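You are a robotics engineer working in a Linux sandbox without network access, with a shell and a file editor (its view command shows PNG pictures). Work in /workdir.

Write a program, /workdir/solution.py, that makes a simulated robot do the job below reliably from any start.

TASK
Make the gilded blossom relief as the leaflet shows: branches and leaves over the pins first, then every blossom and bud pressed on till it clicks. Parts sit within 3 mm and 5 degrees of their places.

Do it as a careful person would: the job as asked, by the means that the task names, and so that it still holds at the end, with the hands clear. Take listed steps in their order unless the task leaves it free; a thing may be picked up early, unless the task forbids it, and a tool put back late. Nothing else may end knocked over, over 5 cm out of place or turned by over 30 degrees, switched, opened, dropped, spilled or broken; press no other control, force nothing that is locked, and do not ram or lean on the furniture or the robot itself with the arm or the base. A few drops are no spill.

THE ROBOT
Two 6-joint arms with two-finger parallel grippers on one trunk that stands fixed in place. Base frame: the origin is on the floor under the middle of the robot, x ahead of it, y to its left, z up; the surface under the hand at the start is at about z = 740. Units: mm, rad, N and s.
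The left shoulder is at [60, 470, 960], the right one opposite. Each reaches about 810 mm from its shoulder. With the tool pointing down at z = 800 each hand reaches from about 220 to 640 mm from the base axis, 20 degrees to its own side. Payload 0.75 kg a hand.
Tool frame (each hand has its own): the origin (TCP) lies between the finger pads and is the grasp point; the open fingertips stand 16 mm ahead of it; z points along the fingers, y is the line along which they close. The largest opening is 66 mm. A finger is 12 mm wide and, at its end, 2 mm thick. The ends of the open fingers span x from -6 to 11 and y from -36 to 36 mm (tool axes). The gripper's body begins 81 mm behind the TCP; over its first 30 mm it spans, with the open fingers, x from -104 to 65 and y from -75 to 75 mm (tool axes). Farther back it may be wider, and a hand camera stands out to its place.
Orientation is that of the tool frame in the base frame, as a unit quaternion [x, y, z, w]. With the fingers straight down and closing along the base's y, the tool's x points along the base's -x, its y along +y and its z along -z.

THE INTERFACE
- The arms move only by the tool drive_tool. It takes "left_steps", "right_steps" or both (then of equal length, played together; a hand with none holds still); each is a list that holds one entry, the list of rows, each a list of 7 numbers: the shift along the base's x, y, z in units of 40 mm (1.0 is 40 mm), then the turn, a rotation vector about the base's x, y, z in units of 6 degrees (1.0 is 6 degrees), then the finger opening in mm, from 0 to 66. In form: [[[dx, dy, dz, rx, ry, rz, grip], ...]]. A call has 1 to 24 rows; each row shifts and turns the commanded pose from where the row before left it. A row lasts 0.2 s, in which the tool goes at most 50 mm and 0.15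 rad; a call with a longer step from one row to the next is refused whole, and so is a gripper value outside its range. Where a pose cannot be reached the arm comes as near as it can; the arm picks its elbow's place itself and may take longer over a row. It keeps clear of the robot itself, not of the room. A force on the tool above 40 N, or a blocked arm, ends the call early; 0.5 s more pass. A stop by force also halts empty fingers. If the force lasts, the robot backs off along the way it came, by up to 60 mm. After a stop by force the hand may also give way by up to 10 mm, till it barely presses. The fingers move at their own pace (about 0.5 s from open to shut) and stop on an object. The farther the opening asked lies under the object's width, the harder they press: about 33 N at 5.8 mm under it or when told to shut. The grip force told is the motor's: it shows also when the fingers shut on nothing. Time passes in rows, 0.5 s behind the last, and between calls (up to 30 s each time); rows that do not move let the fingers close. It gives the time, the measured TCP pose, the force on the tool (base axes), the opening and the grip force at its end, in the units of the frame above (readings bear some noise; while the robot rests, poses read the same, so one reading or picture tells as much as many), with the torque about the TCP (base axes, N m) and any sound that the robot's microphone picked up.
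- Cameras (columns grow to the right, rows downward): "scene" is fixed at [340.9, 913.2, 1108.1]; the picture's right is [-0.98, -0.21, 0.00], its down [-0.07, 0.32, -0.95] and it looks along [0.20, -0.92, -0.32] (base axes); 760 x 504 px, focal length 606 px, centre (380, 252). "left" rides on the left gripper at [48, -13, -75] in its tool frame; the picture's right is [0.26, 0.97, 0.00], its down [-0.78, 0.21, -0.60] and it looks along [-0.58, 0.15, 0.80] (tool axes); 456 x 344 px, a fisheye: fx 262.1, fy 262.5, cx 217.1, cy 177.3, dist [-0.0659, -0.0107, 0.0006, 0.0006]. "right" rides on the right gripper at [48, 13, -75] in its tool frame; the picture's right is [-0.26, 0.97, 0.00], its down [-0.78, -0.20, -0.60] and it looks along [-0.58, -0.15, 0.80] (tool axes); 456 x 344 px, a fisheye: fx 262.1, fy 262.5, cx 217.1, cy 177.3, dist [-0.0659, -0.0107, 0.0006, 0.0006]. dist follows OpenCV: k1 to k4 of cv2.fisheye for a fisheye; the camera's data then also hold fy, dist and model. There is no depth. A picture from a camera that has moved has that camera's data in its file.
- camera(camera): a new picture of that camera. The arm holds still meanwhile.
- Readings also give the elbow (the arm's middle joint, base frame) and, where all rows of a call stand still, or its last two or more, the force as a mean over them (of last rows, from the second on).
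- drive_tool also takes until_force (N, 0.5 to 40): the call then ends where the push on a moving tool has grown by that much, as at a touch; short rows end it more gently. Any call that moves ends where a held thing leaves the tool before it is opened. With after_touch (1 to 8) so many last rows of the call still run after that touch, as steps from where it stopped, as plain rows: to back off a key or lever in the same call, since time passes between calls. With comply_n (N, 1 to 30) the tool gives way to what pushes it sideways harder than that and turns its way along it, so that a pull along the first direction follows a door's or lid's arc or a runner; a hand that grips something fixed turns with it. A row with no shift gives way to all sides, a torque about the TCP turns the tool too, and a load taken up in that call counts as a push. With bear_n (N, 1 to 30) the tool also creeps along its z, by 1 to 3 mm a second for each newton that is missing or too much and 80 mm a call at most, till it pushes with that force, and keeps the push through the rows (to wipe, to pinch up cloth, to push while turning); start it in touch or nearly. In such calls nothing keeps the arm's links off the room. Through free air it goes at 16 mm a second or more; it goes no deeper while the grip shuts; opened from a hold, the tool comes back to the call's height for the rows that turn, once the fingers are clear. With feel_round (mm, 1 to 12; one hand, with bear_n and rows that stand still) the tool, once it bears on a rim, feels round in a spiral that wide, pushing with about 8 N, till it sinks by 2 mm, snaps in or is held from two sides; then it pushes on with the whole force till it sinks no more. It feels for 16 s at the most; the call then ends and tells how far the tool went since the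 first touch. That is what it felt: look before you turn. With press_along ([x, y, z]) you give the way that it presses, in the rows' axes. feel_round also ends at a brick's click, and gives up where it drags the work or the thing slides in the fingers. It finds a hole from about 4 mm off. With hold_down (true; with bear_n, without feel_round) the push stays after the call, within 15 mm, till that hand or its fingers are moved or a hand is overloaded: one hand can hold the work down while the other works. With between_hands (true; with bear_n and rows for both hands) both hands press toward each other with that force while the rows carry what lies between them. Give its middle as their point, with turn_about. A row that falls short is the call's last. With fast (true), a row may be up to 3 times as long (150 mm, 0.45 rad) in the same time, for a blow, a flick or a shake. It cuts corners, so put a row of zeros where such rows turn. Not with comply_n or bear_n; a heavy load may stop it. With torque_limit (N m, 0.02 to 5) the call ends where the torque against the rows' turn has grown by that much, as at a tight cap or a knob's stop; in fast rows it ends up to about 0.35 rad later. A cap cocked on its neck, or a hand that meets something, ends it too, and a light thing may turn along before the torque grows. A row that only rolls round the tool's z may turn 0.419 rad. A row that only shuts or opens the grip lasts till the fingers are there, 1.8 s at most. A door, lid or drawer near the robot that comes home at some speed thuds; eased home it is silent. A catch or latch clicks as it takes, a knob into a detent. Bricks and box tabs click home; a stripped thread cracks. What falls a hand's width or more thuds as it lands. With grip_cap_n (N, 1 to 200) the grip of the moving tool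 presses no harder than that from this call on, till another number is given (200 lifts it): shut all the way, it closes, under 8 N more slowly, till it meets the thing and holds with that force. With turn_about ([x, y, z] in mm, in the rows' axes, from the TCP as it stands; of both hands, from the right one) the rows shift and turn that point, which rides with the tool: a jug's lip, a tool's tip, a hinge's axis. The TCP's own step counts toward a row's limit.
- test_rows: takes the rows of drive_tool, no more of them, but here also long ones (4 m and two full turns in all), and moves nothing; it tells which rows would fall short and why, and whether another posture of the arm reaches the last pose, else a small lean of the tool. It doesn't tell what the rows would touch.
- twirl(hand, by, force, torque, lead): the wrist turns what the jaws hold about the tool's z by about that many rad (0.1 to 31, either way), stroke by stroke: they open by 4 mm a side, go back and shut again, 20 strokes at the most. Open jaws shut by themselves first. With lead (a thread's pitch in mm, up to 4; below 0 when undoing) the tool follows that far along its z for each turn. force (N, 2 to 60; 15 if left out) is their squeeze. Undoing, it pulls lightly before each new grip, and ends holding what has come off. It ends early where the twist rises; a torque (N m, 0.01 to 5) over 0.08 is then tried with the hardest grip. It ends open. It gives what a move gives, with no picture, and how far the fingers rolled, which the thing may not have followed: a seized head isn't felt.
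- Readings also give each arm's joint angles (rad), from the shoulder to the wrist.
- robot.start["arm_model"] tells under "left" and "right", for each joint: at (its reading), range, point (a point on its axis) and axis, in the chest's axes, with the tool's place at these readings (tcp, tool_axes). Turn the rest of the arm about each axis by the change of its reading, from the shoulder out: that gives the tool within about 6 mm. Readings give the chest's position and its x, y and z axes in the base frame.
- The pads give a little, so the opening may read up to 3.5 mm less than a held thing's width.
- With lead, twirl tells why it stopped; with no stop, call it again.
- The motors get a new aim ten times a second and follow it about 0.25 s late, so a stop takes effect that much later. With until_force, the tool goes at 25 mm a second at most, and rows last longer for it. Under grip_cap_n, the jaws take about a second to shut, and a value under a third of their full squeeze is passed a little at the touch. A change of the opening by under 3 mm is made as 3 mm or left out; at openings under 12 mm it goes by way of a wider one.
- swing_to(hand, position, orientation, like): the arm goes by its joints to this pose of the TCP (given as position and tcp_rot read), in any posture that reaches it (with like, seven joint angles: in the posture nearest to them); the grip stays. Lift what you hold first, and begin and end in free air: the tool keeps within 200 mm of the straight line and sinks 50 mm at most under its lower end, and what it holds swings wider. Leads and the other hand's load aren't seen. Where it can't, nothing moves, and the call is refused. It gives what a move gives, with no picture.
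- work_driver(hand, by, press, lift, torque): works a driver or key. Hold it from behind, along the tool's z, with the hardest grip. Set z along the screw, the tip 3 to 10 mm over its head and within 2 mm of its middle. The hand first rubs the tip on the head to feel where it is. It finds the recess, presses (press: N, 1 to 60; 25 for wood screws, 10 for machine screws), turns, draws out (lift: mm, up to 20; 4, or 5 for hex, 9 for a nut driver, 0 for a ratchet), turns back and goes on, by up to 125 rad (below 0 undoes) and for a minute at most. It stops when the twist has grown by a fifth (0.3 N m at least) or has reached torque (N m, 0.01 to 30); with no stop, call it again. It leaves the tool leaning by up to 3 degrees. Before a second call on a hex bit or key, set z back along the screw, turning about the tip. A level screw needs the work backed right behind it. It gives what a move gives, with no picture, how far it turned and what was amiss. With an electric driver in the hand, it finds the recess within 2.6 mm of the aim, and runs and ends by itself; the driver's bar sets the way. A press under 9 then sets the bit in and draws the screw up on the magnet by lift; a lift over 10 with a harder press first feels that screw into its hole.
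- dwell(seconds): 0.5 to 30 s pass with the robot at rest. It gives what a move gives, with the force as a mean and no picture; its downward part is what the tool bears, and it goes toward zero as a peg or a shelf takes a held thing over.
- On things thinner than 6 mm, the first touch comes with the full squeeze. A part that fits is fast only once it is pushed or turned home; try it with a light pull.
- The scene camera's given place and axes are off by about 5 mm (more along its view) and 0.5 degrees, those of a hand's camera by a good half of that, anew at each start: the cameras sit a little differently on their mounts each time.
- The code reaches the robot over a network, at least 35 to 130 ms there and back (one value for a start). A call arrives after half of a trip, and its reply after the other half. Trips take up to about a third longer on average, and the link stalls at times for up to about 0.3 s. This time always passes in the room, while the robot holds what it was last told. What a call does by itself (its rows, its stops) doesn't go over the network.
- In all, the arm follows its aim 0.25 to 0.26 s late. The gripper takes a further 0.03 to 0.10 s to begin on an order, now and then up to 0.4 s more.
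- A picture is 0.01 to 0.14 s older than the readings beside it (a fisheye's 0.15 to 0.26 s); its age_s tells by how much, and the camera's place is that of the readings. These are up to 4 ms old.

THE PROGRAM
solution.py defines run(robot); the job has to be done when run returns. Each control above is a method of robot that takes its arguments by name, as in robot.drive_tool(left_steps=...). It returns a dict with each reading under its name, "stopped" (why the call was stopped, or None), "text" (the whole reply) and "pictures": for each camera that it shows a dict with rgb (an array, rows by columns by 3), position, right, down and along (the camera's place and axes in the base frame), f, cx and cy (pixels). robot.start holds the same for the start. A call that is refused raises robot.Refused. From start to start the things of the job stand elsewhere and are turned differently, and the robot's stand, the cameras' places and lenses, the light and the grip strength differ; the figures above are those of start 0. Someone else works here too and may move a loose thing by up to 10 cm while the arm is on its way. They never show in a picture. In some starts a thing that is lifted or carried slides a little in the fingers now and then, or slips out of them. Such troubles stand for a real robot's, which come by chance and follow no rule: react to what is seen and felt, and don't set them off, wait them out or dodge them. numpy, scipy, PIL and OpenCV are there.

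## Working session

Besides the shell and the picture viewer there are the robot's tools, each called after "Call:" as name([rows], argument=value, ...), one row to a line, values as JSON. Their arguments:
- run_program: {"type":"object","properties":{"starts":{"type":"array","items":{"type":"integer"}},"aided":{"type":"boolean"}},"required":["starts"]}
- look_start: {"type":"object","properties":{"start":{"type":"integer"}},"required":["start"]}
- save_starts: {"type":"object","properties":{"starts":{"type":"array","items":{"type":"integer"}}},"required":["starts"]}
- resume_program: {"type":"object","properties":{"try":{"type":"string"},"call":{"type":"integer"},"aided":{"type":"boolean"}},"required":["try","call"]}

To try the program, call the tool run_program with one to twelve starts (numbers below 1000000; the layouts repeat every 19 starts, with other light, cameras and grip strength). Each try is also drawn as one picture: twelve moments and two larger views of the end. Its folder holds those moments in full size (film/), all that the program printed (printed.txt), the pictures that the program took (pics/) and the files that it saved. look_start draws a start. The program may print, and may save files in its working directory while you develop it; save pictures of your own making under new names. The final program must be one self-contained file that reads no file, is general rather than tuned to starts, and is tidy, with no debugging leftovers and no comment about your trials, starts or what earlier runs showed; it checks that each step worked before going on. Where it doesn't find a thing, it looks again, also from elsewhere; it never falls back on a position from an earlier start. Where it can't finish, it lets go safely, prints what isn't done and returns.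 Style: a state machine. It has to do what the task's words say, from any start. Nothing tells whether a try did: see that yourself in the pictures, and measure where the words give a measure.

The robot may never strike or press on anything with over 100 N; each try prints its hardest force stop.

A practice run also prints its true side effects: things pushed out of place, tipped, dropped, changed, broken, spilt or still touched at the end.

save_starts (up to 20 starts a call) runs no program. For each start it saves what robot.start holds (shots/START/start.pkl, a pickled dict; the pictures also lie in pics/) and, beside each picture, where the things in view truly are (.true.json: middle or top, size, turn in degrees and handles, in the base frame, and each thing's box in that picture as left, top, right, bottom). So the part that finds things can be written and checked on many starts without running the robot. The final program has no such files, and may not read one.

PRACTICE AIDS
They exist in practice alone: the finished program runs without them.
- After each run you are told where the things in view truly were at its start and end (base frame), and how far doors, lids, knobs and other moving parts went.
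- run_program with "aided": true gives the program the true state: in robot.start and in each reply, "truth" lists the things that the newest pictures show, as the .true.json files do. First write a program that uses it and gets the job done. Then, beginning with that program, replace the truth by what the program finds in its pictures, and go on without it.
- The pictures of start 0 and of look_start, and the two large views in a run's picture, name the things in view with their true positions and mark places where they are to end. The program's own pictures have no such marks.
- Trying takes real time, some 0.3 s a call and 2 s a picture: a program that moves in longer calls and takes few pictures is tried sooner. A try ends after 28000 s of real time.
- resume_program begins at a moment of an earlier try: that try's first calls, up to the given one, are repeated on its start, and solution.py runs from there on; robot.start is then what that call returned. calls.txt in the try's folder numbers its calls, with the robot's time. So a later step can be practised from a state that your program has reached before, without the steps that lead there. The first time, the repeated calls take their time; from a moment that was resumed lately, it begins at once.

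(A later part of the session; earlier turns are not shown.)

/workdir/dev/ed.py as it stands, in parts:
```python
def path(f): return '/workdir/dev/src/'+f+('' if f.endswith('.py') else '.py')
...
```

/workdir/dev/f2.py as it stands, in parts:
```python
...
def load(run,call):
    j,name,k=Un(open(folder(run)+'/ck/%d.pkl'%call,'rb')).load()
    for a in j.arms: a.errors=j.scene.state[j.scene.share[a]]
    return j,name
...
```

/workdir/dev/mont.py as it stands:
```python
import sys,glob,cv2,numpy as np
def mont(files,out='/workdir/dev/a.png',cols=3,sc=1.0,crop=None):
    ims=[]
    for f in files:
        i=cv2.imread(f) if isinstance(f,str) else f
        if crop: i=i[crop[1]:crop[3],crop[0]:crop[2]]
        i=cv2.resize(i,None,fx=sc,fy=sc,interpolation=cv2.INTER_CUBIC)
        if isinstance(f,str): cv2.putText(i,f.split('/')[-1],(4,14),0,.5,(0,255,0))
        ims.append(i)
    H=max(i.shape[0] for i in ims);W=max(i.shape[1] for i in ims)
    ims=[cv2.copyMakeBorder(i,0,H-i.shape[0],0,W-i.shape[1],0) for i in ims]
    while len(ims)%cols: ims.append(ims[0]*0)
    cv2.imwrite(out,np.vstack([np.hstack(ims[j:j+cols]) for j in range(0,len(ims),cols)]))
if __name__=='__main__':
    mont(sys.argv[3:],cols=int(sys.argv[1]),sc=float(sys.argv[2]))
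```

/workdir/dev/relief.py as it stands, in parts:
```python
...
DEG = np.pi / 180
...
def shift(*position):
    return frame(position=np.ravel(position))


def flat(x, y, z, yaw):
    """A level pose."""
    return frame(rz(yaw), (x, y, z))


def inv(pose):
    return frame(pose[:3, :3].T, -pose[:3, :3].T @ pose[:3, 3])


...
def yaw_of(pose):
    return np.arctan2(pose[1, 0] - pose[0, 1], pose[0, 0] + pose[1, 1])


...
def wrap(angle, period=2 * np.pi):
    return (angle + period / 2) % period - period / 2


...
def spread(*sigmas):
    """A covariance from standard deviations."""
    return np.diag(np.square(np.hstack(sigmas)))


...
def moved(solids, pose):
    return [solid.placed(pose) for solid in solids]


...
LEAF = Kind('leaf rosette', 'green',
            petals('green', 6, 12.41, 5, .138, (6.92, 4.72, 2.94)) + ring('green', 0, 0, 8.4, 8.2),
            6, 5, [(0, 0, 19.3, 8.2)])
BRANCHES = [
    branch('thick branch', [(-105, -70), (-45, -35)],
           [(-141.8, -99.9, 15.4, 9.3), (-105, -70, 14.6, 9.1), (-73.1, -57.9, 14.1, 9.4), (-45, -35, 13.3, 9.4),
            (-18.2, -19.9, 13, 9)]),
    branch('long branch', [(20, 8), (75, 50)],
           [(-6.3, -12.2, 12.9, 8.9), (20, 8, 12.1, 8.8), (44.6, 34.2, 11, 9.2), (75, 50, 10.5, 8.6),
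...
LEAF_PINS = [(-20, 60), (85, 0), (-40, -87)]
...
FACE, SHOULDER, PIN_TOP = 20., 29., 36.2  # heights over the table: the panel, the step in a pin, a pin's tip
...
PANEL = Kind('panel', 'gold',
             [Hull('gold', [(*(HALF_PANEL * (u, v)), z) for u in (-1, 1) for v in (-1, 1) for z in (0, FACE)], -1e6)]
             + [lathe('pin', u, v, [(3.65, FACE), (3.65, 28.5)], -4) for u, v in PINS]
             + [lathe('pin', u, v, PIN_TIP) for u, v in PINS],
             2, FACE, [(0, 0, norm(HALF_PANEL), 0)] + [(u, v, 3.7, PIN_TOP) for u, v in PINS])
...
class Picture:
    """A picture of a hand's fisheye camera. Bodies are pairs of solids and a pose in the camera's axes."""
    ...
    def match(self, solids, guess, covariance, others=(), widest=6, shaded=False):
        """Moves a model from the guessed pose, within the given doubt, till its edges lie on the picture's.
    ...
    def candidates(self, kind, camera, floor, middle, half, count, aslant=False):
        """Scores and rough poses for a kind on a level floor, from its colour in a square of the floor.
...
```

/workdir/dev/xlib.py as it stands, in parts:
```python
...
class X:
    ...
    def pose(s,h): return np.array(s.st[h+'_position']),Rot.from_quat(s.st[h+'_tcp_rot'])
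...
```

```bash
cd /workdir/dev; cat src/b_shapes.py src/d_arm.py
```

```text
# ---------------------------------------------------------------- what the things look like

COLOURS = {'table': (160, 150, 135), 'gold': (195, 140, 45), 'pin': (38, 27, 17), 'wood': (80, 52, 36),
           'pink': (215, 112, 118), 'ruby': (135, 42, 48), 'white': (240, 220, 190), 'amber': (205, 145, 42),
           'green': (120, 160, 75), 'red': (160, 38, 30), 'finger': (35, 30, 25)}
MATERIAL = {name: number for number, name in enumerate(COLOURS)}
CIRCLE = np.stack([np.cos(np.arange(32) * np.pi / 16), np.sin(np.arange(32) * np.pi / 16)], 1)


class Hull:
    """A convex solid given by its corners. Among others it is drawn as if it lay `lift` mm higher."""

    def __init__(self, colour, corners, lift=0):
        self.colour, self.corners = colour, np.asarray(corners, float)
        self.middle = self.corners.mean(0)
        self.radius = norm(self.corners - self.middle).max()
        self.key = self.middle + lift * UP

    def placed(self, pose):
        solid = Hull(self.colour, apply(pose, self.corners))
        solid.key = apply(pose, self.key)
        return solid

    def rim(self, eye):
        """The outline as seen from a point."""
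        rays = self.corners - eye
        rays /= norm(rays)[:, None]
        axis = rays.mean(0) / norm(rays.mean(0))
        if (rays @ axis).min() < .05:
            axis = -UP
        side = np.cross(axis, [.6, .8, .013])
        seen = np.stack([rays @ side, rays @ np.cross(axis, side)], 1) / np.maximum(rays @ axis, 1e-3)[:, None]
        return self.corners[cv2.convexHull(seen.astype(np.float32) * 1000, returnPoints=False)[:, 0]]


class Ellipsoid:
    """A solid like `Hull`, given by its middle and its half axes."""

    def __init__(self, colour, middle, axes, lift=0):
        self.colour, self.middle, self.axes = colour, np.asarray(middle, float), np.asarray(axes, float)
        self.radius = norm(self.axes.T).max()
        self.key = self.middle + lift * UP

    def placed(self, pose):
        solid = Ellipsoid(self.colour, apply(pose, self.middle), pose[:3, :3] @ self.axes)
        solid.key = apply(pose, self.key)
        return solid

    def rim(self, eye):
        c = np.linalg.solve(self.axes, eye - self.middle)
        a = np.cross(c, [.6, .8, .013])
        b = np.cross(c, a)
        circle = CIRCLE @ np.array([a / norm(a), b / norm(b)]) * np.sqrt(max(1 - 1 / (c @ c), 1e-6))
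        return (c / (c @ c) + circle) @ self.axes.T + self.middle


def moved(solids, pose):
    return [solid.placed(pose) for solid in solids]


def lathe(colour, x, y, profile, lift=0):
    """A round solid from pairs of radius and height."""
    return Hull(colour, [(x + r * c, y + r * s, z) for r, z in profile for c, s in CIRCLE], lift)


def hole(x, y, radius, height, lift):
    return lathe('pin', x, y, [(radius, height), (radius, height + .02)], lift)


def ring(colour, x, y, radius, height):
    return [lathe(colour, x, y, [(radius, 0), (radius, height)]), hole(x, y, 4.2, height, 18), hole(x, y, 4.2, 0, -18)]


def petals(colour, count, out, height, rise, sizes):
    turns = [rz(2 * np.pi * k / count) for k in range(count)]
    return [Ellipsoid(colour, turn @ [out, 0, height], turn @ ry(-rise) @ np.diag(sizes)) for turn in turns]


FINGER_TIP = np.array([(x, y, 16.9) for x in (-1.1, 8.9) for y in (-.1, 1.85)])
FINGER_WAIST = np.array([(x, y, -35) for x in (-19.8, 19.2) for y in (5.05, 24.5)])
FINGER_ROOT = np.array([(x, y, z) for x in (-21, 21)
                        for y, z in ((4.6, -30), (23, -30), (33, -35), (37, -44), (37, -64), (7, -64))])


def finger_solids(opening):
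    """Both fingers' wedges, then their roots, in the tool's axes."""
    return [Hull('finger', (corners + [0, opening / 2, 0]) * [1, side, 1])
            for corners in (np.vstack([FINGER_TIP, FINGER_WAIST]), FINGER_ROOT) for side in (1, -1)]


class Kind:
    """A sort of thing. Its origin is on its underside; `discs` (x, y, radius, top) cover it.

    It looks alike in `folds` turns, and its colour shows at about the height `level`. `skin` is points on it, and
    `bared` is how it looks when light falls on its underside."""

    def __init__(self, name, colour, solids, folds, level, discs, holes=((0, 0),)):
        self.name, self.colour, self.solids, self.level, self.upright = name, colour, solids, level, self
        self.period, self.attitude, self.bared = 2 * np.pi / folds, np.eye(4), solids
        self.turns = [frame(rz(yaw)) for yaw in np.linspace(0, 2 * np.pi, min(folds, 24), False)]
        self.discs, self.holes = np.array(discs, float), np.array(holes, float)
        self.skin = np.vstack([solid.rim(solid.middle + eye) for solid in solids for eye in np.eye(3) * 1e4])
        self.skin[:, 2] = np.minimum(self.skin[:, 2], self.discs[:, 3].max())
        self.radius = norm(self.skin[:, :2]).max()
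        self.cell = 5. if self.radius > 150 else 2. if self.radius > 40 else 1.25
        self.yaws = np.linspace(0, self.period, int(np.ceil(self.period * self.radius / self.cell / 2.5)), False)

    @cached_property
    def plans(self):
        return self.stencils(1e4 * UP)

    def stencils(self, eye):
        """For each yaw, weights on a level grid as the eye sees it: over 0 on the kind's colour, under 0 round it."""
        half, stencils = int(1.1 * self.radius / self.cell) + 7, []
        for yaw in self.yaws:
            inside = np.zeros((2 * half + 1,) * 2, np.uint8)
            for solid in self.solids:
                if solid.colour == self.colour:
                    rays = solid.rim(eye @ rz(yaw)) @ rz(yaw).T - eye
                    rim = (eye + rays * (self.level - eye[2]) / rays[:, 2:])[:, :2] / self.cell + half
                    rim = rim - (rim - rim.mean(0)) * .04
                    cv2.fillPoly(inside, [np.round(rim * 16).astype(np.int32)], 1, shift=4)
            halo = cv2.dilate(inside, cv2.getStructuringElement(cv2.MORPH_ELLIPSE, (9, 9))) - inside
            stencils.append((inside / inside.sum() - halo / halo.sum()).astype(np.float32))
        return stencils


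class Tumbled(Kind):
    """A kind as it lies after a fall; `attitude` is the upright kind's pose in its axes."""

    def __init__(self, upright, rotation):
        heights = upright.skin @ rotation[2]
        attitude = frame(rotation, (*-rotation[:2, 2] * upright.level, -heights.min()))
        middles = apply(attitude, upright.discs[:, [0, 1, 3]] * (1, 1, .5))
        radii = np.hypot(upright.discs[:, 2], upright.discs[:, 3] / 2)
        discs = np.c_[middles[:, :2], radii, np.minimum(middles[:, 2] + radii, np.ptp(heights))]
        super().__init__('tumbled ' + upright.name, upright.colour, moved(upright.bared, attitude), 1,
                         np.ptp(heights) / 2, discs)
        self.upright, self.attitude = upright, attitude


def blossom(name, colour, heart, out, length, width):
    crown = petals(colour, 5, out, 10.9, .22, (length, width, 1.5))
    crown.append(Ellipsoid(heart, (0, 0, 11.7), np.diag([4.53, 4.53, 3.2]), 14))
    socket = [(7.3, 0), (7.3, 8)]
    kind = Kind(name, colour, crown + [lathe('pin', 0, 0, socket, -14)], 5, 11, [(0, 0, out + length, 14)])
    kind.bared = crown + [lathe(colour, 0, 0, socket, -14), hole(0, 0, 2.4, 0, -40)]
    return kind


def branch(name, holes, *limbs):
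    """Limbs are chains of (u, v, width, height) in the panel's axes; the origin lies between the holes."""
    middle = np.mean(holes, 0)
    holes = holes - middle
    section = [(-1, 0), (1, 0)] + [(np.cos(a), .5 + .5 * np.sin(a)) for a in np.linspace(0, np.pi, 11)]
    solids, discs, spans = [], [(x, y, 9, 9) for x, y in holes], []
    for limb in limbs:
        knots = np.array(limb, float) - [*middle, 0, 0]
        for a, b in zip(knots, knots[1:]):
            length = norm((b - a)[:2])
            step = (b - a) / length
            a, b = [end + inset * step if norm(holes - end[:2]).min() < 1 else end for end, inset in ((a, 6), (b, -6))]
            across = np.array([-step[1], step[0]])
            solids.append(Hull('wood', [(*(k[:2] + across * s * k[2] / 2), z * k[3])
                                        for k in (a, b) for s, z in section]))
            discs += [(x, y, w / 2 + .5, h) for x, y, w, h in np.linspace(a, b, int(length / 5) + 1)]
            spans.append((a, b))
    for x, y in holes:
        solids += ring('wood', x, y, 8.9, 9)
    kind = Kind(name, 'wood', solids, 1, 5, discs, holes)
    kind.spans, kind.middle = spans, middle
    return kind


WHITE = blossom('white blossom', 'white', 'amber', 10.36, 7.58, 6.87)
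PINK = blossom('pink blossom', 'pink', 'ruby', 9.25, 6.05, 5.78)
BUD = Kind('bud', 'red', [lathe('red', 0, 0, [(7.48, 0), (7.48, 11)]), hole(0, 0, 2.8, 0, -20),
                          Ellipsoid('red', (0, 0, 10), np.diag([7.95, 7.95, 8.6]))], 360, 10, [(0, 0, 8, 19)])
LEAF = Kind('leaf rosette', 'green',
            petals('green', 6, 12.41, 5, .138, (6.92, 4.72, 2.94)) + ring('green', 0, 0, 8.4, 8.2),
            6, 5, [(0, 0, 19.3, 8.2)])
BRANCHES = [
    branch('thick branch', [(-105, -70), (-45, -35)],
           [(-141.8, -99.9, 15.4, 9.3), (-105, -70, 14.6, 9.1), (-73.1, -57.9, 14.1, 9.4), (-45, -35, 13.3, 9.4),
            (-18.2, -19.9, 13, 9)]),
    branch('long branch', [(20, 8), (75, 50)],
           [(-6.3, -12.2, 12.9, 8.9), (20, 8, 12.1, 8.8), (44.6, 34.2, 11, 9.2), (75, 50, 10.5, 8.6),
            (105.8, 64.2, 9.2, 9), (133.2, 92.4, 8.1, 8.8)],
           [(44.6, 33.6, 7.8, 6.2), (42.1, 56, 5.9, 6.2), (34.3, 75.5, 4.2, 6.2)],
           [(108, 63.7, 7.5, 6.2), (135.9, 56.2, 4.5, 6.2)]),
    branch('forked branch', [(-88, -5), (-75, 55)],
           [(-77.9, -44.1, 12.6, 8.9), (-88, -5, 11.8, 8.6), (-87.8, 26.1, 10.3, 9.2), (-75, 55, 9.4, 8.9),
            (-62, 96.2, 8.1, 9)],
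           [(-86.9, 26.1, 7.3, 6.2), (-60, 30.2, 6, 6.2), (-40, 45.8, 4.3, 6.2)],
           [(-88.7, 26, 7.4, 6.2), (-102.1, 26.1, 5.9, 6.2), (-116.1, 32.1, 4, 6.2)]),
    branch('bent branch', [(25, -55), (90, -50)],
           [(-14.3, -35.8, 12.9, 8.7), (25, -55, 12, 8.6), (58.2, -46.9, 10.8, 9.1), (90, -50, 9.5, 8.6),
            (136.1, -29.8, 8.7, 8.7)],
           [(58.8, -45.4, 7.5, 6.2), (72.1, -20.9, 4.3, 6.2)])]
CLICKING = [BUD, PINK, WHITE]
KINDS = BRANCHES + [LEAF] + CLICKING


@cache
def attitudes(kind):
    """A kind turned over in steps, a branch about its length."""
    if kind in BRANCHES:
        length = np.r_[kind.spans[0][0][:2] / norm(kind.spans[0][0][:2]), 0]
        turns = [expm(length * angle) for angle in np.arange(1, 8) * np.pi / 4]
    else:
        spins = [0] if kind is BUD else [0, kind.period / 2]
        turns = [ry(lean * DEG) @ rz(spin) for lean in (30, 60, 90, 120, 150) for spin in spins] + [ry(np.pi)]
    return [kind] + [Tumbled(kind, turn) for turn in turns]


# The leaflet's design, in the panel's axes: u along its long side, v up the picture.
LEAF_PINS = [(-20, 60), (85, 0), (-40, -87)]
PINK_PINS = [(-125, 36), (-88, -5), (20, 8), (30, 85), (90, -50)]
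WHITE_PINS = [(-105, -70), (-75, 55), (-45, -35), (25, -55), (75, 50)]
PINS = np.array(LEAF_PINS + PINK_PINS + WHITE_PINS, float)
HALF_PANEL = np.array([149.3, 109.1])
FACE, SHOULDER, PIN_TOP = 20., 29., 36.2  # heights over the table: the panel, the step in a pin, a pin's tip
PIN_TIP = [(2.44, 28.5)] + [(2.44 * np.cos(a), 32.7 + 3.3 * np.sin(a)) for a in np.linspace(0, 1.45, 5)]
PANEL = Kind('panel', 'gold',
             [Hull('gold', [(*(HALF_PANEL * (u, v)), z) for u in (-1, 1) for v in (-1, 1) for z in (0, FACE)], -1e6)]
             + [lathe('pin', u, v, [(3.65, FACE), (3.65, 28.5)], -4) for u, v in PINS]
             + [lathe('pin', u, v, PIN_TIP) for u, v in PINS],
             2, FACE, [(0, 0, norm(HALF_PANEL), 0)] + [(u, v, 3.7, PIN_TOP) for u, v in PINS])


# ---------------------------------------------------------------- the arms

LINK_TO_TOOL = ry(np.pi / 2)
REACH = 592.  # of the wrist, from the shoulder
JOINTS = [0, 1, 3, 4, 5, 6]  # the readings that belong to the six joints
STIFFNESS = np.array([43, 265, 227, 10, 37, 10]) * 1e3  # N mm / rad
TIP = np.array([4., 0., 14.])  # between the fingertips, in the tool's axes
OPEN = 66.


class Arm:
    """One arm's geometry and drive.

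    `angles` are as the motors read them, and `aim` is what the motors were last told. `errors` (six of the joints,
    six of the camera's mount) turn readings into true poses; `fingers` is the tool's pose in the camera's axes."""

    def __init__(self, robot, side):
        self.robot, self.side = robot, side
        self.sign = 1 if side == 'left' else -1
        model = robot.start['arm_model'][side]
        joints = np.array([model['point'][1], model['point'][3], model['point'][5], model['tcp']], float)
        self.shoulder = joints[0] + robot.start['chest position']
        self.lengths = norm(np.diff(joints, axis=0))
        self.senses, self.zeros, self.readings = np.array([-self.sign, 1, 1, -self.sign, 1, -self.sign]), 0., 0
        self.read(robot.start)
        self.lowest = self.angles[1] + model['range'][1][1] - model['at'][1]
        self.aim, self.grip = self.angles + self.springs(self.angles)[0], OPEN
        self.halted, self.clicked, self.parked = False, False, False
        self.mount = inv(self.forward(self.angles)) @ Picture(robot.start['pictures'][side]).told
        self.fingers, self.errors, self.finger_fits = inv(self.mount), np.zeros(12), []

    def forward(self, angles):
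        upper = rz(angles[0]) @ ry(angles[1])
        lower = upper @ ry(angles[2])
        hand = lower @ rx(angles[3]) @ ry(angles[4]) @ rx(angles[5])
        return frame(hand @ LINK_TO_TOOL, self.shoulder + self.lengths @ [upper[:, 0], lower[:, 0], hand[:, 0]])

    def backward(self, pose):
        a, b, c = self.lengths
        wrist = pose[:3, 3] - c * pose[:3, 2] - self.shoulder
        d = min(norm(wrist), a + b - 1e-3)
        waist = heading_of(wrist)
        upper = -np.arctan2(wrist[2], norm(wrist[:2])) - np.arccos((a * a + d * d - b * b) / (2 * a * d))
        elbow = np.arccos((d * d - a * a - b * b) / (2 * a * b))
        m = (rz(waist) @ ry(upper + elbow)).T @ pose[:3, :3] @ LINK_TO_TOOL.T
        return np.array([waist, upper, elbow, np.arctan2(m[1, 0], -m[2, 0]), np.arccos(np.clip(m[0, 0], -1, 1)),
                         np.arctan2(m[0, 1], m[0, 2])])

    def slopes(self, angles):
        """How the tool turns and shifts, in its own axes, with each joint."""
        back = inv(self.forward(angles))
        return np.array([untwist(back @ self.forward(angles + step)) for step in np.eye(6) * 1e-5]).T / 1e-5

    def shifts(self, point):
        """How a point of the tool shifts, in the base's axes, with each joint."""
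        slopes = self.slopes(self.angles)
        return self.tool()[:3, :3] @ (slopes[3:] + np.cross(slopes[:3].T, point).T)

    def camera(self, angles, errors=None):
        errors = self.errors if errors is None else errors
        return self.forward(angles + errors[:6]) @ self.mount @ twist(errors[6:])

    def tool(self, angles=None):
        """Where the tool truly is."""
        return self.camera(self.angles if angles is None else angles) @ self.fingers

    def angles_for(self, tool):
        return self.backward(tool @ inv(self.mount @ twist(self.errors[6:]) @ self.fingers)) - self.errors[:6]

    def stretch(self, tool):
        """How far the wrist is from the shoulder."""
        return norm(tool[:3, 3] - self.lengths[2] * tool[:3, 2] - self.shoulder)

    def reaches(self, tool):
        if not 230 < self.stretch(tool) < REACH:
            return False
        angles = self.angles_for(tool)
        return angles[1] < self.lowest and .12 < angles[4] < 2.1 and abs(angles[3]) < 1.7 and abs(angles[5]) < 2.8

    def bearing(self, point):
        return heading_of(point[:2] - self.shoulder[:2])

    def distance(self, point):
        return norm(point[:2] - self.shoulder[:2])

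    def read(self, reply):
        """Blends the joints' readings with the tool's, which are finer in position."""
        pose = frame(Rotation.from_quat(reply[self.side + '_tcp_rot']).as_matrix(), reply[self.side + '_position'])
        joints, angles = np.array(reply[self.side + '_joint angles'])[JOINTS] * self.senses, self.backward(pose)
        self.readings += 1
        self.zeros += (angles - joints - self.zeros) / self.readings
        weighted = self.slopes(angles) * np.repeat([.6, .006], 3)[:, None]
        self.angles = angles + np.linalg.solve(weighted.T @ weighted + np.eye(6), joints + self.zeros - angles)
        self.opening = reply[self.side + '_width']
        self.force = np.array(reply[self.side + '_wrist_force'])

    @staticmethod
    def springs(angles):
        """A joint rests at its aim less a sag, give or take its friction's slack; both grow with its load."""
        forearm = .6 * np.cos(angles[1] + angles[2])
        whole = np.cos(angles[1]) + forearm
        return (np.array([0, -.015 * whole, -.01 * forearm, 0, 0, 0]),
                np.array([.002, .003 + .008 * whole, .005, .0025, .003, .0025]))

    def learn(self, before, trust):
        """After a move in free air, a joint that went has used up its slack; that tells where its aim is."""
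        sag, slack = self.springs(self.angles)
        moved, lag = self.angles - before, self.aim - self.angles - sag
        self.aim = self.aim + trust * (np.clip(lag + np.sign(moved) * (abs(moved) > .0015), -slack, slack) - lag)

    def drive(self, aims, pace=45):
        """Leads the joints' aim through the given angles, by at most `pace` mm in a row, and rests."""
        rows, pose = [], self.forward(self.aim)
        for aim in aims:
            goal = self.forward(np.r_[aim[0], min(aim[1], self.lowest - .003), aim[2:]])
            move, turn = goal[:3, 3] - pose[:3, 3], logm(goal[:3, :3] @ pose[:3, :3].T)
            count = int(max(norm(move) / pace, norm(turn) / .14)) + 1
            rows += [(np.r_[move / count / 40, turn / count / (6 * DEG), self.grip].tolist(),
                      frame(expm(turn * k / count) @ pose[:3, :3], pose[:3, 3] + move * k / count))
                     for k in range(1, count + 1)]
            pose = goal
        rows.append(([0.] * 6 + [float(self.grip)], pose))
        for begin in range(0, len(rows), 24):
            batch = rows[begin:begin + 24]
            reply = self.robot.drive_tool(**{self.side + '_steps': [[row for row, _ in batch]]})
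            self.read(reply)
            self.aim, self.parked = self.backward(batch[-1][1]), False
            self.clicked |= 'snap' in reply['text']
            self.halted = bool(reply['stopped']) or 'out of reach' in reply['text']
            if self.halted:
                self.aim = self.angles
                break

    def move(self, tools, pace=45, free=True):
        """Goes through true tool poses, with the joints' sag and slack allowed for."""
        aims, path = [], [self.angles] + [self.angles_for(tool) for tool in tools]
        for before, goal in zip(path, path[1:]):
            sag, slack = self.springs(goal)
            aims.append(goal + sag + slack * np.clip((goal - before) / .003, -1, 1))
        self.drive(aims, pace)
        if free and not self.halted:
            self.learn(path[-2], [.2, .6, .5, .3, .5, .3])

    def nudge(self, step, point=TIP, free=True):
        """Shifts a point of the tool a little. The aim isn't turned, as the arm follows turns only in jerks."""
        effect, before = self.shifts(point), self.angles
        cause = np.linalg.solve(self.slopes(before), np.vstack([np.zeros((3, 3)), self.tool()[:3, :3].T]))
        sag, slack = self.springs(self.angles)
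        lag, order = np.clip(self.aim - self.angles - sag, -slack, slack), np.zeros(3)
        for _ in range(100):
            wound = lag + cause @ order
            order += .4 * (step - effect @ (wound - np.clip(wound, -slack, slack)))
        self.drive([self.backward(shift(order) @ self.forward(self.aim))], 5)
        if free and not self.halted:
            self.learn(before, .8)

    def press(self, force, point=TIP):
        """Winds the joints up so that a point of the tool pushes straight down; a force of 0 unwinds them."""
        windup = -force * self.shifts(point)[2] / STIFFNESS
        sag, slack = self.springs(self.angles)
        aim = self.angles + sag + windup + np.clip(windup, -slack, slack)
        self.drive([(self.aim + aim) / 2, aim])

    def set_grip(self, opening):
        self.grip = min(opening, OPEN)
        self.drive([])

    def miss(self, goal, point=TIP):
        return apply(goal, point) - apply(self.tool(), point)

    def route(self, goal, points):
        """Poses on the joints' straight way to a goal, lifted so that the given points of the tool don't dip."""
        start, end = self.angles, self.angles_for(goal)
        tools = [self.tool(angles) for angles in np.linspace(start, end, int(abs(end - start).max() / .08) + 2)]
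        lows = np.array([apply(tool, points)[:, 2].min() for tool in tools])
        lifts = np.maximum(np.linspace(lows[0], lows[-1], len(lows)) - lows, 0)
        return [shift(0, 0, lift) @ tool for lift, tool in zip(lifts, tools)][1:]

    def find_fingers(self, picture):
        """Learns how the camera sits on the hand. A fit that has caught on a finger's hollow shows by its roll."""
        wedges, doubt, fits = finger_solids(self.opening)[:2], spread([.007] * 3, [3] * 3), []
        for offset in product((0, -6, 6), repeat=3):
            match = picture.match(wedges, inv(self.mount) @ shift(*offset), doubt, widest=16)
            error = untwist(self.mount @ match.pose)
            fits.append((match.score - 6 * abs(error[2]), error))
        self.finger_fits.append(max(fits, key=first)[1])
        self.fingers = inv(self.mount) @ twist(np.median(self.finger_fits, 0))

    def photograph(self):
        reply = self.robot.camera(camera=self.side)
        self.clicked |= 'snap' in reply['text']
        self.drive([])
        return Picture(reply['pictures'][self.side])
```

```bash
cd /workdir/dev; cat dbg.py | head -60; cat src/c_vision.py
```

```text
from relief import *
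from mont import mont
np.set_printoptions(precision=2,suppress=True,linewidth=180)
def draw(pic,bodies,sc=2,text=None,shaded=False):
    im=cv2.resize(pic.rgb[...,::-1],None,fx=sc,fy=sc,interpolation=cv2.INTER_CUBIC)
    for i,b in enumerate(bodies):
        P,uv,n,a,c=pic.edges(b,pic.outlines(bodies[:i]+bodies[i+1:]))
        if len(P)==0: continue
        off,ok=pic.seek(uv,n,a,c,2,shaded)
        for u,o,g in zip(uv,off,ok):
            cv2.circle(im,tuple(int(round(v)) for v in (u+.5)*sc-.5),0,(0,255,0) if g and abs(o)<1 else (255,255,0) if g else (0,0,255),1)
    if text: cv2.putText(im,text,(4,16),0,.55,(0,255,255),1)
    return im
class Fake:
    def __init__(s,start): s.start=start
# ---------------------------------------------------------------- pictures

def shades(rgb):
    """Brightness and two colour differences, all logarithmic."""
    log = np.log(np.asarray(rgb, np.float32) + 12)
    return np.stack([.2 * log.sum(-1), log[..., 0] - log[..., 1], .7 * (log[..., 1] - log[..., 2])], -1)


SHADES = shades(list(COLOURS.values()))


def sample(image, pixels):
    return cv2.remap(image, pixels.astype(np.float32), None, cv2.INTER_LINEAR, borderMode=cv2.BORDER_REPLICATE)


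class Match:
    """A model laid on a picture: its pose in the camera's axes, how sure that is, and how well the edges agree."""

    def __init__(self, pose, covariance, agreeing=0, visible=0):
        self.pose, self.covariance, self.agreeing, self.visible = pose, covariance, agreeing, visible
        self.score = agreeing / (visible + 4)
        self.merit = agreeing * self.score


class Picture:
    """A picture of a hand's fisheye camera. Bodies are pairs of solids and a pose in the camera's axes."""

    def __init__(self, data):
        self.rgb = np.asarray(data['rgb'])
        self.size = np.array(self.rgb.shape[1::-1])
        u, _, vt = np.linalg.svd(np.array([data['right'], data['down'], data['along']], float).T)
        self.told = frame(u @ vt, data['position'])
        self.focal = np.array([data['f'], data['fy']])
        self.centre = np.array([data['cx'], data['cy']])
        self.lens = np.r_[data['dist'][::-1], 1]
        self.shades = shades(self.rgb)
        self.light = (self.rgb.astype(np.float32) / 255) ** 2.2 * 255
        self.hidden = np.zeros(self.size[::-1] * 2, bool)

    def project(self, points):
        off = np.maximum(np.hypot(points[..., 0], points[..., 1]), 1e-9)
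        angle = np.minimum(np.arctan2(off, points[..., 2]), 1.6)
        return points[..., :2] * (angle * np.polyval(self.lens, angle ** 2) / off)[..., None] * self.focal + self.centre

    def shows(self, pixels):
        """Which pixels lie within the lens's circle and aren't hidden."""
        inside = ((pixels > 4) & (pixels < self.size - 5)).all(-1) & (norm(pixels - self.size / 2) < 236)
        return inside & ~self.lookup(self.hidden, pixels)

    def lookup(self, fine, pixels):
        """Reads an image of twice the picture's resolution."""
        at = np.clip(np.round(pixels * 2 + .5).astype(int), 0, self.size * 2 - 1)
        return fine[at[..., 1], at[..., 0]]

    def outlines(self, bodies, own=False):
        """For each solid in front of the camera: its distance, `own`, its material, its rim and the rim's pixels."""
        found = []
        for solids, pose in bodies:
            eye = inv(pose)[:3, 3]
            for solid in solids:
                middle = apply(pose, solid.middle)
                if middle[2] + solid.radius < .5 * norm(middle):
                    continue
                rim = solid.rim(eye)
                rim = np.vstack([rim, rim[:1]])
                rays = (rim - eye) / norm(rim - eye)[:, None]
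                way = np.r_[0, np.cumsum(norm(np.diff(rays, axis=0)) + 1e-9)] * self.focal[0]
                steps = np.linspace(0, way[-1], max(12, int(way[-1] / (5 if solid.radius > 100 else 1.6))), False)
                rim = np.stack([np.interp(steps, way, column) for column in rim.T], 1)
                found.append((norm(solid.key - eye), own, MATERIAL[solid.colour], rim,
                              self.project(apply(pose, rim))))
        return found

    def paint(self, outlines):
        """An image of the outlines' numbers, from 1 on."""
        numbers = np.zeros(self.hidden.shape, np.uint16)
        for number, outline in enumerate(outlines):
            cv2.fillPoly(numbers, [np.round((outline[4] * 2 + .5) * 16).astype(np.int32)], number + 1, shift=4)
        return numbers

    def hide(self, body, margin):
        disc = cv2.getStructuringElement(cv2.MORPH_ELLIPSE, (4 * margin + 1,) * 2)
        self.hidden |= cv2.dilate(self.paint(self.outlines([body])), disc) > 0

    def edges(self, body, others):
        """A body's visible edge points among other outlines, their pixels and normals, and both sides' materials."""
        found = sorted(self.outlines([body], True) + others, key=lambda outline: -outline[0])
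        numbers = self.paint(found)
        materials = np.array([MATERIAL['table']] + [outline[2] for outline in found])
        parts = [(np.zeros((0, 3)), np.zeros((0, 2)), np.zeros((0, 2)), np.zeros(0, int))]
        for number, (_, own, _, rim, pixels) in enumerate(found):
            if own:
                normals = (np.roll(pixels, -1, 0) - np.roll(pixels, 1, 0))[:, ::-1] * (1, -1)
                normals *= np.sign((normals * (pixels - pixels.mean(0))).sum()) / (norm(normals)[:, None] + 1e-9)
                parts.append((rim, pixels, normals, np.full(len(rim), number + 1)))
        points, pixels, normals, own = map(np.concatenate, zip(*parts))
        deep, within, beyond, far = (self.lookup(numbers, pixels + off * normals) for off in (-2.2, -1, 1.2, 2.6))
        inner, outer = materials[own], materials[beyond]
        keep = ((materials[deep] == inner) & (materials[within] == inner) & (beyond < own) & (outer != inner)
                & (materials[far] == outer) & self.shows(pixels)
                & ((inner != MATERIAL['finger']) | (points[:, 2] > -22)))
        return points[keep], pixels[keep], normals[keep], inner[keep], outer[keep]

    def seek(self, pixels, normals, inner, outer, reach, shaded=False):
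        """How far along its normal each edge really lies, and whether it was found.

        In shade or glare the materials don't tell an edge's contrast, so with `shaded` it is measured."""
        steps = np.arange(-reach - 3, reach + 3.01, .5)
        lines = pixels[:, None] + steps[None, :, None] * normals[:, None]
        seen = sample(self.shades, lines)
        contrast = seen[:, :4].mean(1) - seen[:, -4:].mean(1) if shaded else SHADES[inner] - SHADES[outer]
        contrast /= np.maximum((contrast ** 2).sum(1), .05)[:, None]
        level = np.einsum('ijk,ik->ij', seen, contrast)
        count, rows = len(steps) - 12, np.arange(len(pixels))
        fall = sum(level[:, 6 - k:6 - k + count] - level[:, 6 + k:6 + k + count] for k in (1, 2, 3, 4)) / 3.2
        best = (np.minimum(fall, .8 + .2 * fall) * np.exp(-.5 * (steps[6:-6] / (1.1 * reach)) ** 2)).argmax(1)
        light = sample(self.light, lines)[rows[:, None], best[:, None] + np.arange(13)]
        outside = light[:, 10:12].mean(1)
        change = light[:, 1:3].mean(1) - outside
        # Leaving out the background's own colour keeps its shadows from shifting the edge.
        alike = outside * ((change * outside).sum(1) / ((outside ** 2).sum(1) + 1e-6))[:, None]
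        axis = change if shaded else change - .9 * alike
        share = np.einsum('ijk,ik->ij', light, axis / ((change * axis).sum(1) + 1e-4)[:, None])
        slope = np.maximum(-np.diff(share), 0)[:, 1:-1] ** 2
        off = steps[6 + best] + slope @ (np.arange(10) - 4.5) * .5 / (slope.sum(1) + 1e-6)
        return off, (fall[rows, best] > .3) & (best > 0) & (best < count - 1)

    def match(self, solids, guess, covariance, others=(), widest=6, shaded=False):
        """Moves a model from the guessed pose, within the given doubt, till its edges lie on the picture's.

        A seventh unknown is how far blur has moved all the edges outward."""
        prior, x, others = np.linalg.inv(block_diag(covariance, .15 ** 2)), np.zeros(7), self.outlines(others)
        for reach in [reach for reach in (24, 16, 10, 6, 4, 2, 2) if reach <= widest]:
            points, pixels, normals, inner, outer = self.edges((solids, guess @ twist(x[:6])), others)
            if len(points) < 8:
                return Match(guess, covariance)
            off, found = self.seek(pixels, normals, inner, outer, reach, shaded)
            aims = (pixels * normals).sum(1) + off

            def miss(seven):
                return (self.project(apply(guess @ twist(seven[:6]), points)) * normals).sum(1) + seven[6] - aims

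            for _ in range(3):
                misses = miss(x)
                slopes = np.stack([miss(x + step) - misses for step in np.eye(7) * 1e-4], 1) / 1e-4
                weights = found / (1 + (misses / (.4 * reach)) ** 2) ** 2 / (.3 * reach) ** 2
                information = slopes.T @ (slopes * weights[:, None]) + prior
                x = x - np.linalg.solve(information, slopes.T @ (weights * misses) + prior @ x)
        agreeing = (found & (abs(miss(x)) < 1)).sum()
        return Match(guess @ twist(x[:6]), np.linalg.inv(information)[:6, :6], agreeing, len(points))

    def candidates(self, kind, camera, floor, middle, half, count, aslant=False):
        """Scores and rough poses for a kind on a level floor, from its colour in a square of the floor.

        Aslant, the kind's height is allowed for, and one spot may give several yaws."""
        ticks = np.arange(-half - kind.radius, half + kind.radius, kind.cell)
        grid = np.stack([*np.meshgrid(ticks + middle[0], ticks + middle[1]),
                         np.full((len(ticks),) * 2, floor + kind.level)], -1)
        pixels = self.project(apply(inv(camera), grid))
        seen = self.shows(pixels)
        if seen.sum() < 50:
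            return []
        view = sample(self.shades, pixels)
        bright = np.where(seen, view[..., 0], np.median(view[seen][:, 0]))
        ground = cv2.medianBlur((bright * 70).astype(np.uint8), int(32 / kind.cell) * 2 + 1) / np.float32(70)
        share = colour_share(kind.colour, bright - ground, view[..., 1], view[..., 2] / .7)
        stencils = kind.stencils(camera[:3, 3] - (*middle[:2], floor)) if aslant else kind.plans
        share = np.pad(np.where(seen, share, .4).astype(np.float32), len(stencils[0]) // 2, 'edge')
        scores = np.array([cv2.matchTemplate(share, stencil, cv2.TM_CCORR) for stencil in stencils])
        found = []
        while len(found) < count and scores.max() > .2:
            turn, row, column = np.unravel_index(scores.argmax(), scores.shape)
            found.append((scores.max(), flat(*grid[row, column, :2], floor, kind.yaws[turn])))
            for alike in np.flatnonzero(abs(wrap(kind.yaws - kind.yaws[turn])) < (.7 if aslant else 4)):
                scores[alike][norm(grid - grid[row, column]) < 25] = 0
        return found


def colour_share(colour, bright, red, yellow):
    """0 to 1: how well a pixel suits a colour, from its brightness over the ground and its two tints."""
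    def over(value, limit, width=.1):
        return np.clip((value - limit) / width + .5, 0, 1)

    if colour == 'gold':
        return over(yellow, .6, .2) * over(red, .05) * over(bright, -.5)
    if colour == 'green':
        return over(-red, .07)
    if colour == 'red':
        return over(red, .8, .2)
    if colour == 'pink':
        return over(red, .3) * over(-yellow, -.15) * over(-red, -1., .2)
    if colour == 'white':
        return over(bright, .08, .08) * over(-red, -.27) * over(red, -.08) * over(-yellow, -.55, .2)
    return over(-bright, .22, .16) * over(red, .14) * over(-red, -.7) * over(-yellow, -.65, .2) * over(yellow, .02)
```

```bash
cd /workdir/dev; cat > z1.py <<'EOF'
"""leaf yaws over time from a run's pictures"""
import sys,glob,json,os
from dbg import *
run=sys.argv[1]; lo=int(sys.argv[2]); hi=int(sys.argv[3]) if len(sys.argv)>3 else 10**9
fs=sorted(glob.glob('../runs/%s/pics/*t.png'%run),key=lambda f:int(os.path.basename(f).split('_')[0]))
br=[s for k in BRANCHES for s in moved(k.solids,shift(*k.middle,FACE))]
for f in fs:
    n=int(os.path.basename(f).split('_')[0])
    if not lo<=n<=hi: continue
    d=json.load(open(f[:-3]+'json')); d['rgb']=cv2.imread(f)[...,::-1]; p=Picture(d); cam=p.told
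    poses=[pose@t for _,pose in p.candidates(PANEL,cam,740,(450,0),280,2) for t in PANEL.turns]+[flat(360,-32,740,-np.pi/2)]
    ms=[p.match(PANEL.solids+br,inv(cam)@P,spread(.06,.06,.1,15,15,10),widest=24) for P in poses if abs(wrap(yaw_of(P)+np.pi/2))<1]
    m=max(ms,key=lambda m:m.merit)
    if m.score<.4 or m.agreeing<40: continue
    m=p.match(PANEL.solids+br,m.pose,spread(.02,.02,.02,5,5,5),widest=6)
    out=[]
    for u,v in LEAF_PINS:
        best=None
        for y in (0,.2,-.2,.4,-.4):
            q=p.match(LEAF.solids,m.pose@flat(u,v,FACE,y),spread(.02,.02,.15,1,1,1.5),[(PANEL.solids+br,m.pose)])
            if best is None or q.merit>best.merit: best=q
        e=inv(m.pose@shift(u,v,FACE))@best.pose
        out.append('%5.1f (%.2f %3d)'%((yaw_of(e)/DEG+30)%60-30,best.score,best.agreeing) if best.score>.45 and best.agreeing>20 else ' '*16)
    print(os.path.basename(f).ljust(15),'%.2f'%m.score,(cam@m.pose)[:2,3].round(),' | '.join(out),flush=True)
EOF
python3 z1.py 055_start421 520
```

```text
524_left.png    0.90 [348. -23.]                  |                  |   7.0 (0.49  31)
536_left.png    0.79 [348. -22.]   1.1 (0.59  35) |                  |                 
540_left.png    0.72 [342. -26.]                  |                  |  -3.1 (0.75  49)
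543_left.png    0.60 [342. -29.]                  |                  | -29.9 (0.53  30)
555_left.png    0.74 [364. -25.]  -0.0 (0.85  97) |                  |                 
558_left.png    0.71 [364. -26.]  -0.3 (0.85  87) |                  |                 
575_left.png    0.70 [364. -27.]  -0.6 (0.76  80) |                  |                 
591_left.png    0.64 [363. -29.]   0.1 (0.76  74) |  -0.0 (0.76 173) |                 
597_left.png    0.77 [364. -27.]  -0.6 (0.91  97) |   0.3 (0.96 191) |                 
600_left.png    0.82 [364. -20.]   0.5 (0.90  94) |                  |  -0.6 (0.64  59)
603_left.png    0.89 [367. -23.]   0.4 (0.89  96) |   0.6 (0.91 107) |                 
620_right.png   0.58 [349. -33.]                  |   0.8 (0.95 161) |                 
644_right.png   0.70 [348. -35.]                  |   0.5 (0.94 159) |  -0.0 (0.45  68)
695_right.png   0.62 [344. -32.]   0.7 (0.90 119) |                  |  -0.2 (0.89 159)
698_right.png   0.48 [345. -33.]   1.2 (0.94 123) |                  |  -0.1 (0.79 152)
719_right.png   0.66 [344. -32.]   0.4 (0.92 133) |                  |  -0.8 (0.76 136)
737_right.png   0.91 [339. -37.]                  |                  |                 
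743_right.png   0.75 [342. -38.]                  |                  |                 
762_right.png   0.76 [339. -38.]                  |                  |                 
783_right.png   0.86 [339. -24.]   0.4 (0.94 148) |                  |                 
803_right.png   0.77 [341. -25.]   0.7 (0.96 151) |                  |                 
993_right.png   0.57 [336. -29.]   0.5 (0.87 110) |                  |                 
996_right.png   0.51 [338. -31.]   0.6 (0.82 103) |                  |                 
1032_right.png  0.69 [336. -27.]                  |                  |                 
1035_right.png  0.61 [338. -29.]                  |                  |                 
1045_right.png  0.50 [340. -30.]                  |                  |                 
1053_right.png  0.58 [338. -27.]                  |                  |                 
1097_right.png  0.96 [390. -16.]                  |                  |                 
1138_right.png  0.48 [335. -39.]   1.0 (0.90  82) |                  |  -0.8 (0.71 163)
1154_right.png  0.63 [348. -26.]   0.6 (0.95 186) |                  |                 
1188_right.png  0.62 [332. -26.]  -9.1 (0.66  57) |   1.3 (0.66  66) |  -0.7 (0.66  47)
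1192_right.png  0.53 [358. -23.]  -7.8 (0.62  79) |                  |                 
1199_right.png  0.58 [348. -25.]  -8.4 (0.60  88) |                  |                 
1202_right.png  0.57 [350. -27.]  -8.1 (0.64 119) |                  |                 
1221_right.png  0.69 [367.  -9.]  -8.1 (0.88  60) |   0.4 (0.60  28) |                 
1224_right.png  0.81 [380. -22.]                  |                  |                 
1236_right.png  0.81 [386. -24.]                  |                  |                 
1247_right.png  0.43 [347. -25.]  -8.6 (0.71 171) |                  |                 
1275_right.png  0.47 [346. -24.]  -8.7 (0.67 140) |                  |                 
1278_right.png  0.61 [332. -23.]  -8.4 (0.64  74) |                  |                 
1284_right.png  0.56 [337. -22.]  -9.5 (0.65  71) |   0.6 (0.75  54) |  -0.8 (0.45  51)
1304_right.png  0.61 [417. -18.]  -8.9 (0.64  67) |   0.7 (0.62  54) |  -0.6 (0.49  57)
1307_right.png  0.60 [417. -18.]  -9.1 (0.62  65) |   0.5 (0.68  78) |  -0.5 (0.47  56)
1324_right.png  0.65 [496.  -2.]  -9.1 (0.66  65) |   0.8 (0.67  80) |  -0.5 (0.59  62)
1327_right.png  0.63 [497.  -3.]  -7.5 (0.63  58) |   0.6 (0.70  89) |  -0.4 (0.64  77)
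1342_right.png  0.65 [536.   9.]  -8.5 (0.61  55) |   0.5 (0.69  90) |  -0.7 (0.61  72)
```

```bash
cd /workdir/dev; P=../runs/055_start421/pics; fs=$(ls $P | grep png | sort -n | awk -F_ '$1>=1130 && $1<=1290' | sed "s#^#$P/#"); echo $fs | wc -w; python3 mont.py 5 0.62 $fs; sed -n 1085,1140p ../runs/055_start421/calls.txt | tr '\n' ';'
```

```text
24
1085 1250.0 s camera;1086 1250.8 s drive_tool;1087 1252.0 s drive_tool;1088 1253.2 s drive_tool;1089 1254.4 s drive_tool;1090 1255.3 s drive_tool;1091 1256.3 s drive_tool;1092 1257.3 s drive_tool;1093 1258.5 s drive_tool;1094 1261.9 s drive_tool;1095 1261.9 s camera;1096 1262.7 s drive_tool;1097 1264.4 s drive_tool;1098 1264.5 s camera;1099 1265.3 s drive_tool;1100 1266.6 s drive_tool;1101 1267.6 s drive_tool;1102 1268.5 s drive_tool;1103 1269.5 s drive_tool;1104 1270.7 s drive_tool;1105 1271.9 s drive_tool;1106 1272.9 s drive_tool;1107 1274.2 s drive_tool;1108 1275.4 s drive_tool;1109 1276.4 s drive_tool;1110 1277.4 s drive_tool;1111 1278.3 s drive_tool;1112 1279.5 s drive_tool;1113 1280.5 s drive_tool;1114 1281.5 s drive_tool;1115 1282.5 s drive_tool;1116 1283.5 s drive_tool;1117 1284.4 s drive_tool;1118 1284.5 s camera;1119 1285.3 s drive_tool;1120 1286.8 s drive_tool;1121 1288.0 s drive_tool;1122 1289.2 s drive_tool;1123 1290.3 s drive_tool;1124 1291.5 s drive_tool;1125 1292.7 s drive_tool;1126 1293.6 s drive_tool;1127 1294.6 s drive_tool;1128 1296.8 s drive_tool;1129 1296.9 s camera;1130 1297.7 s drive_tool;1131 1305.4 s drive_tool;1132 1305.5 s camera;1133 1306.3 s drive_tool;1134 1311.8 s drive_tool;1135 1313.6 s drive_tool;1136 1313.6 s camera;1137 1314.4 s drive_tool;1138 1322.0 s drive_tool;1139 1322.0 s camera;1140 1322.8 s drive_tool;
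```

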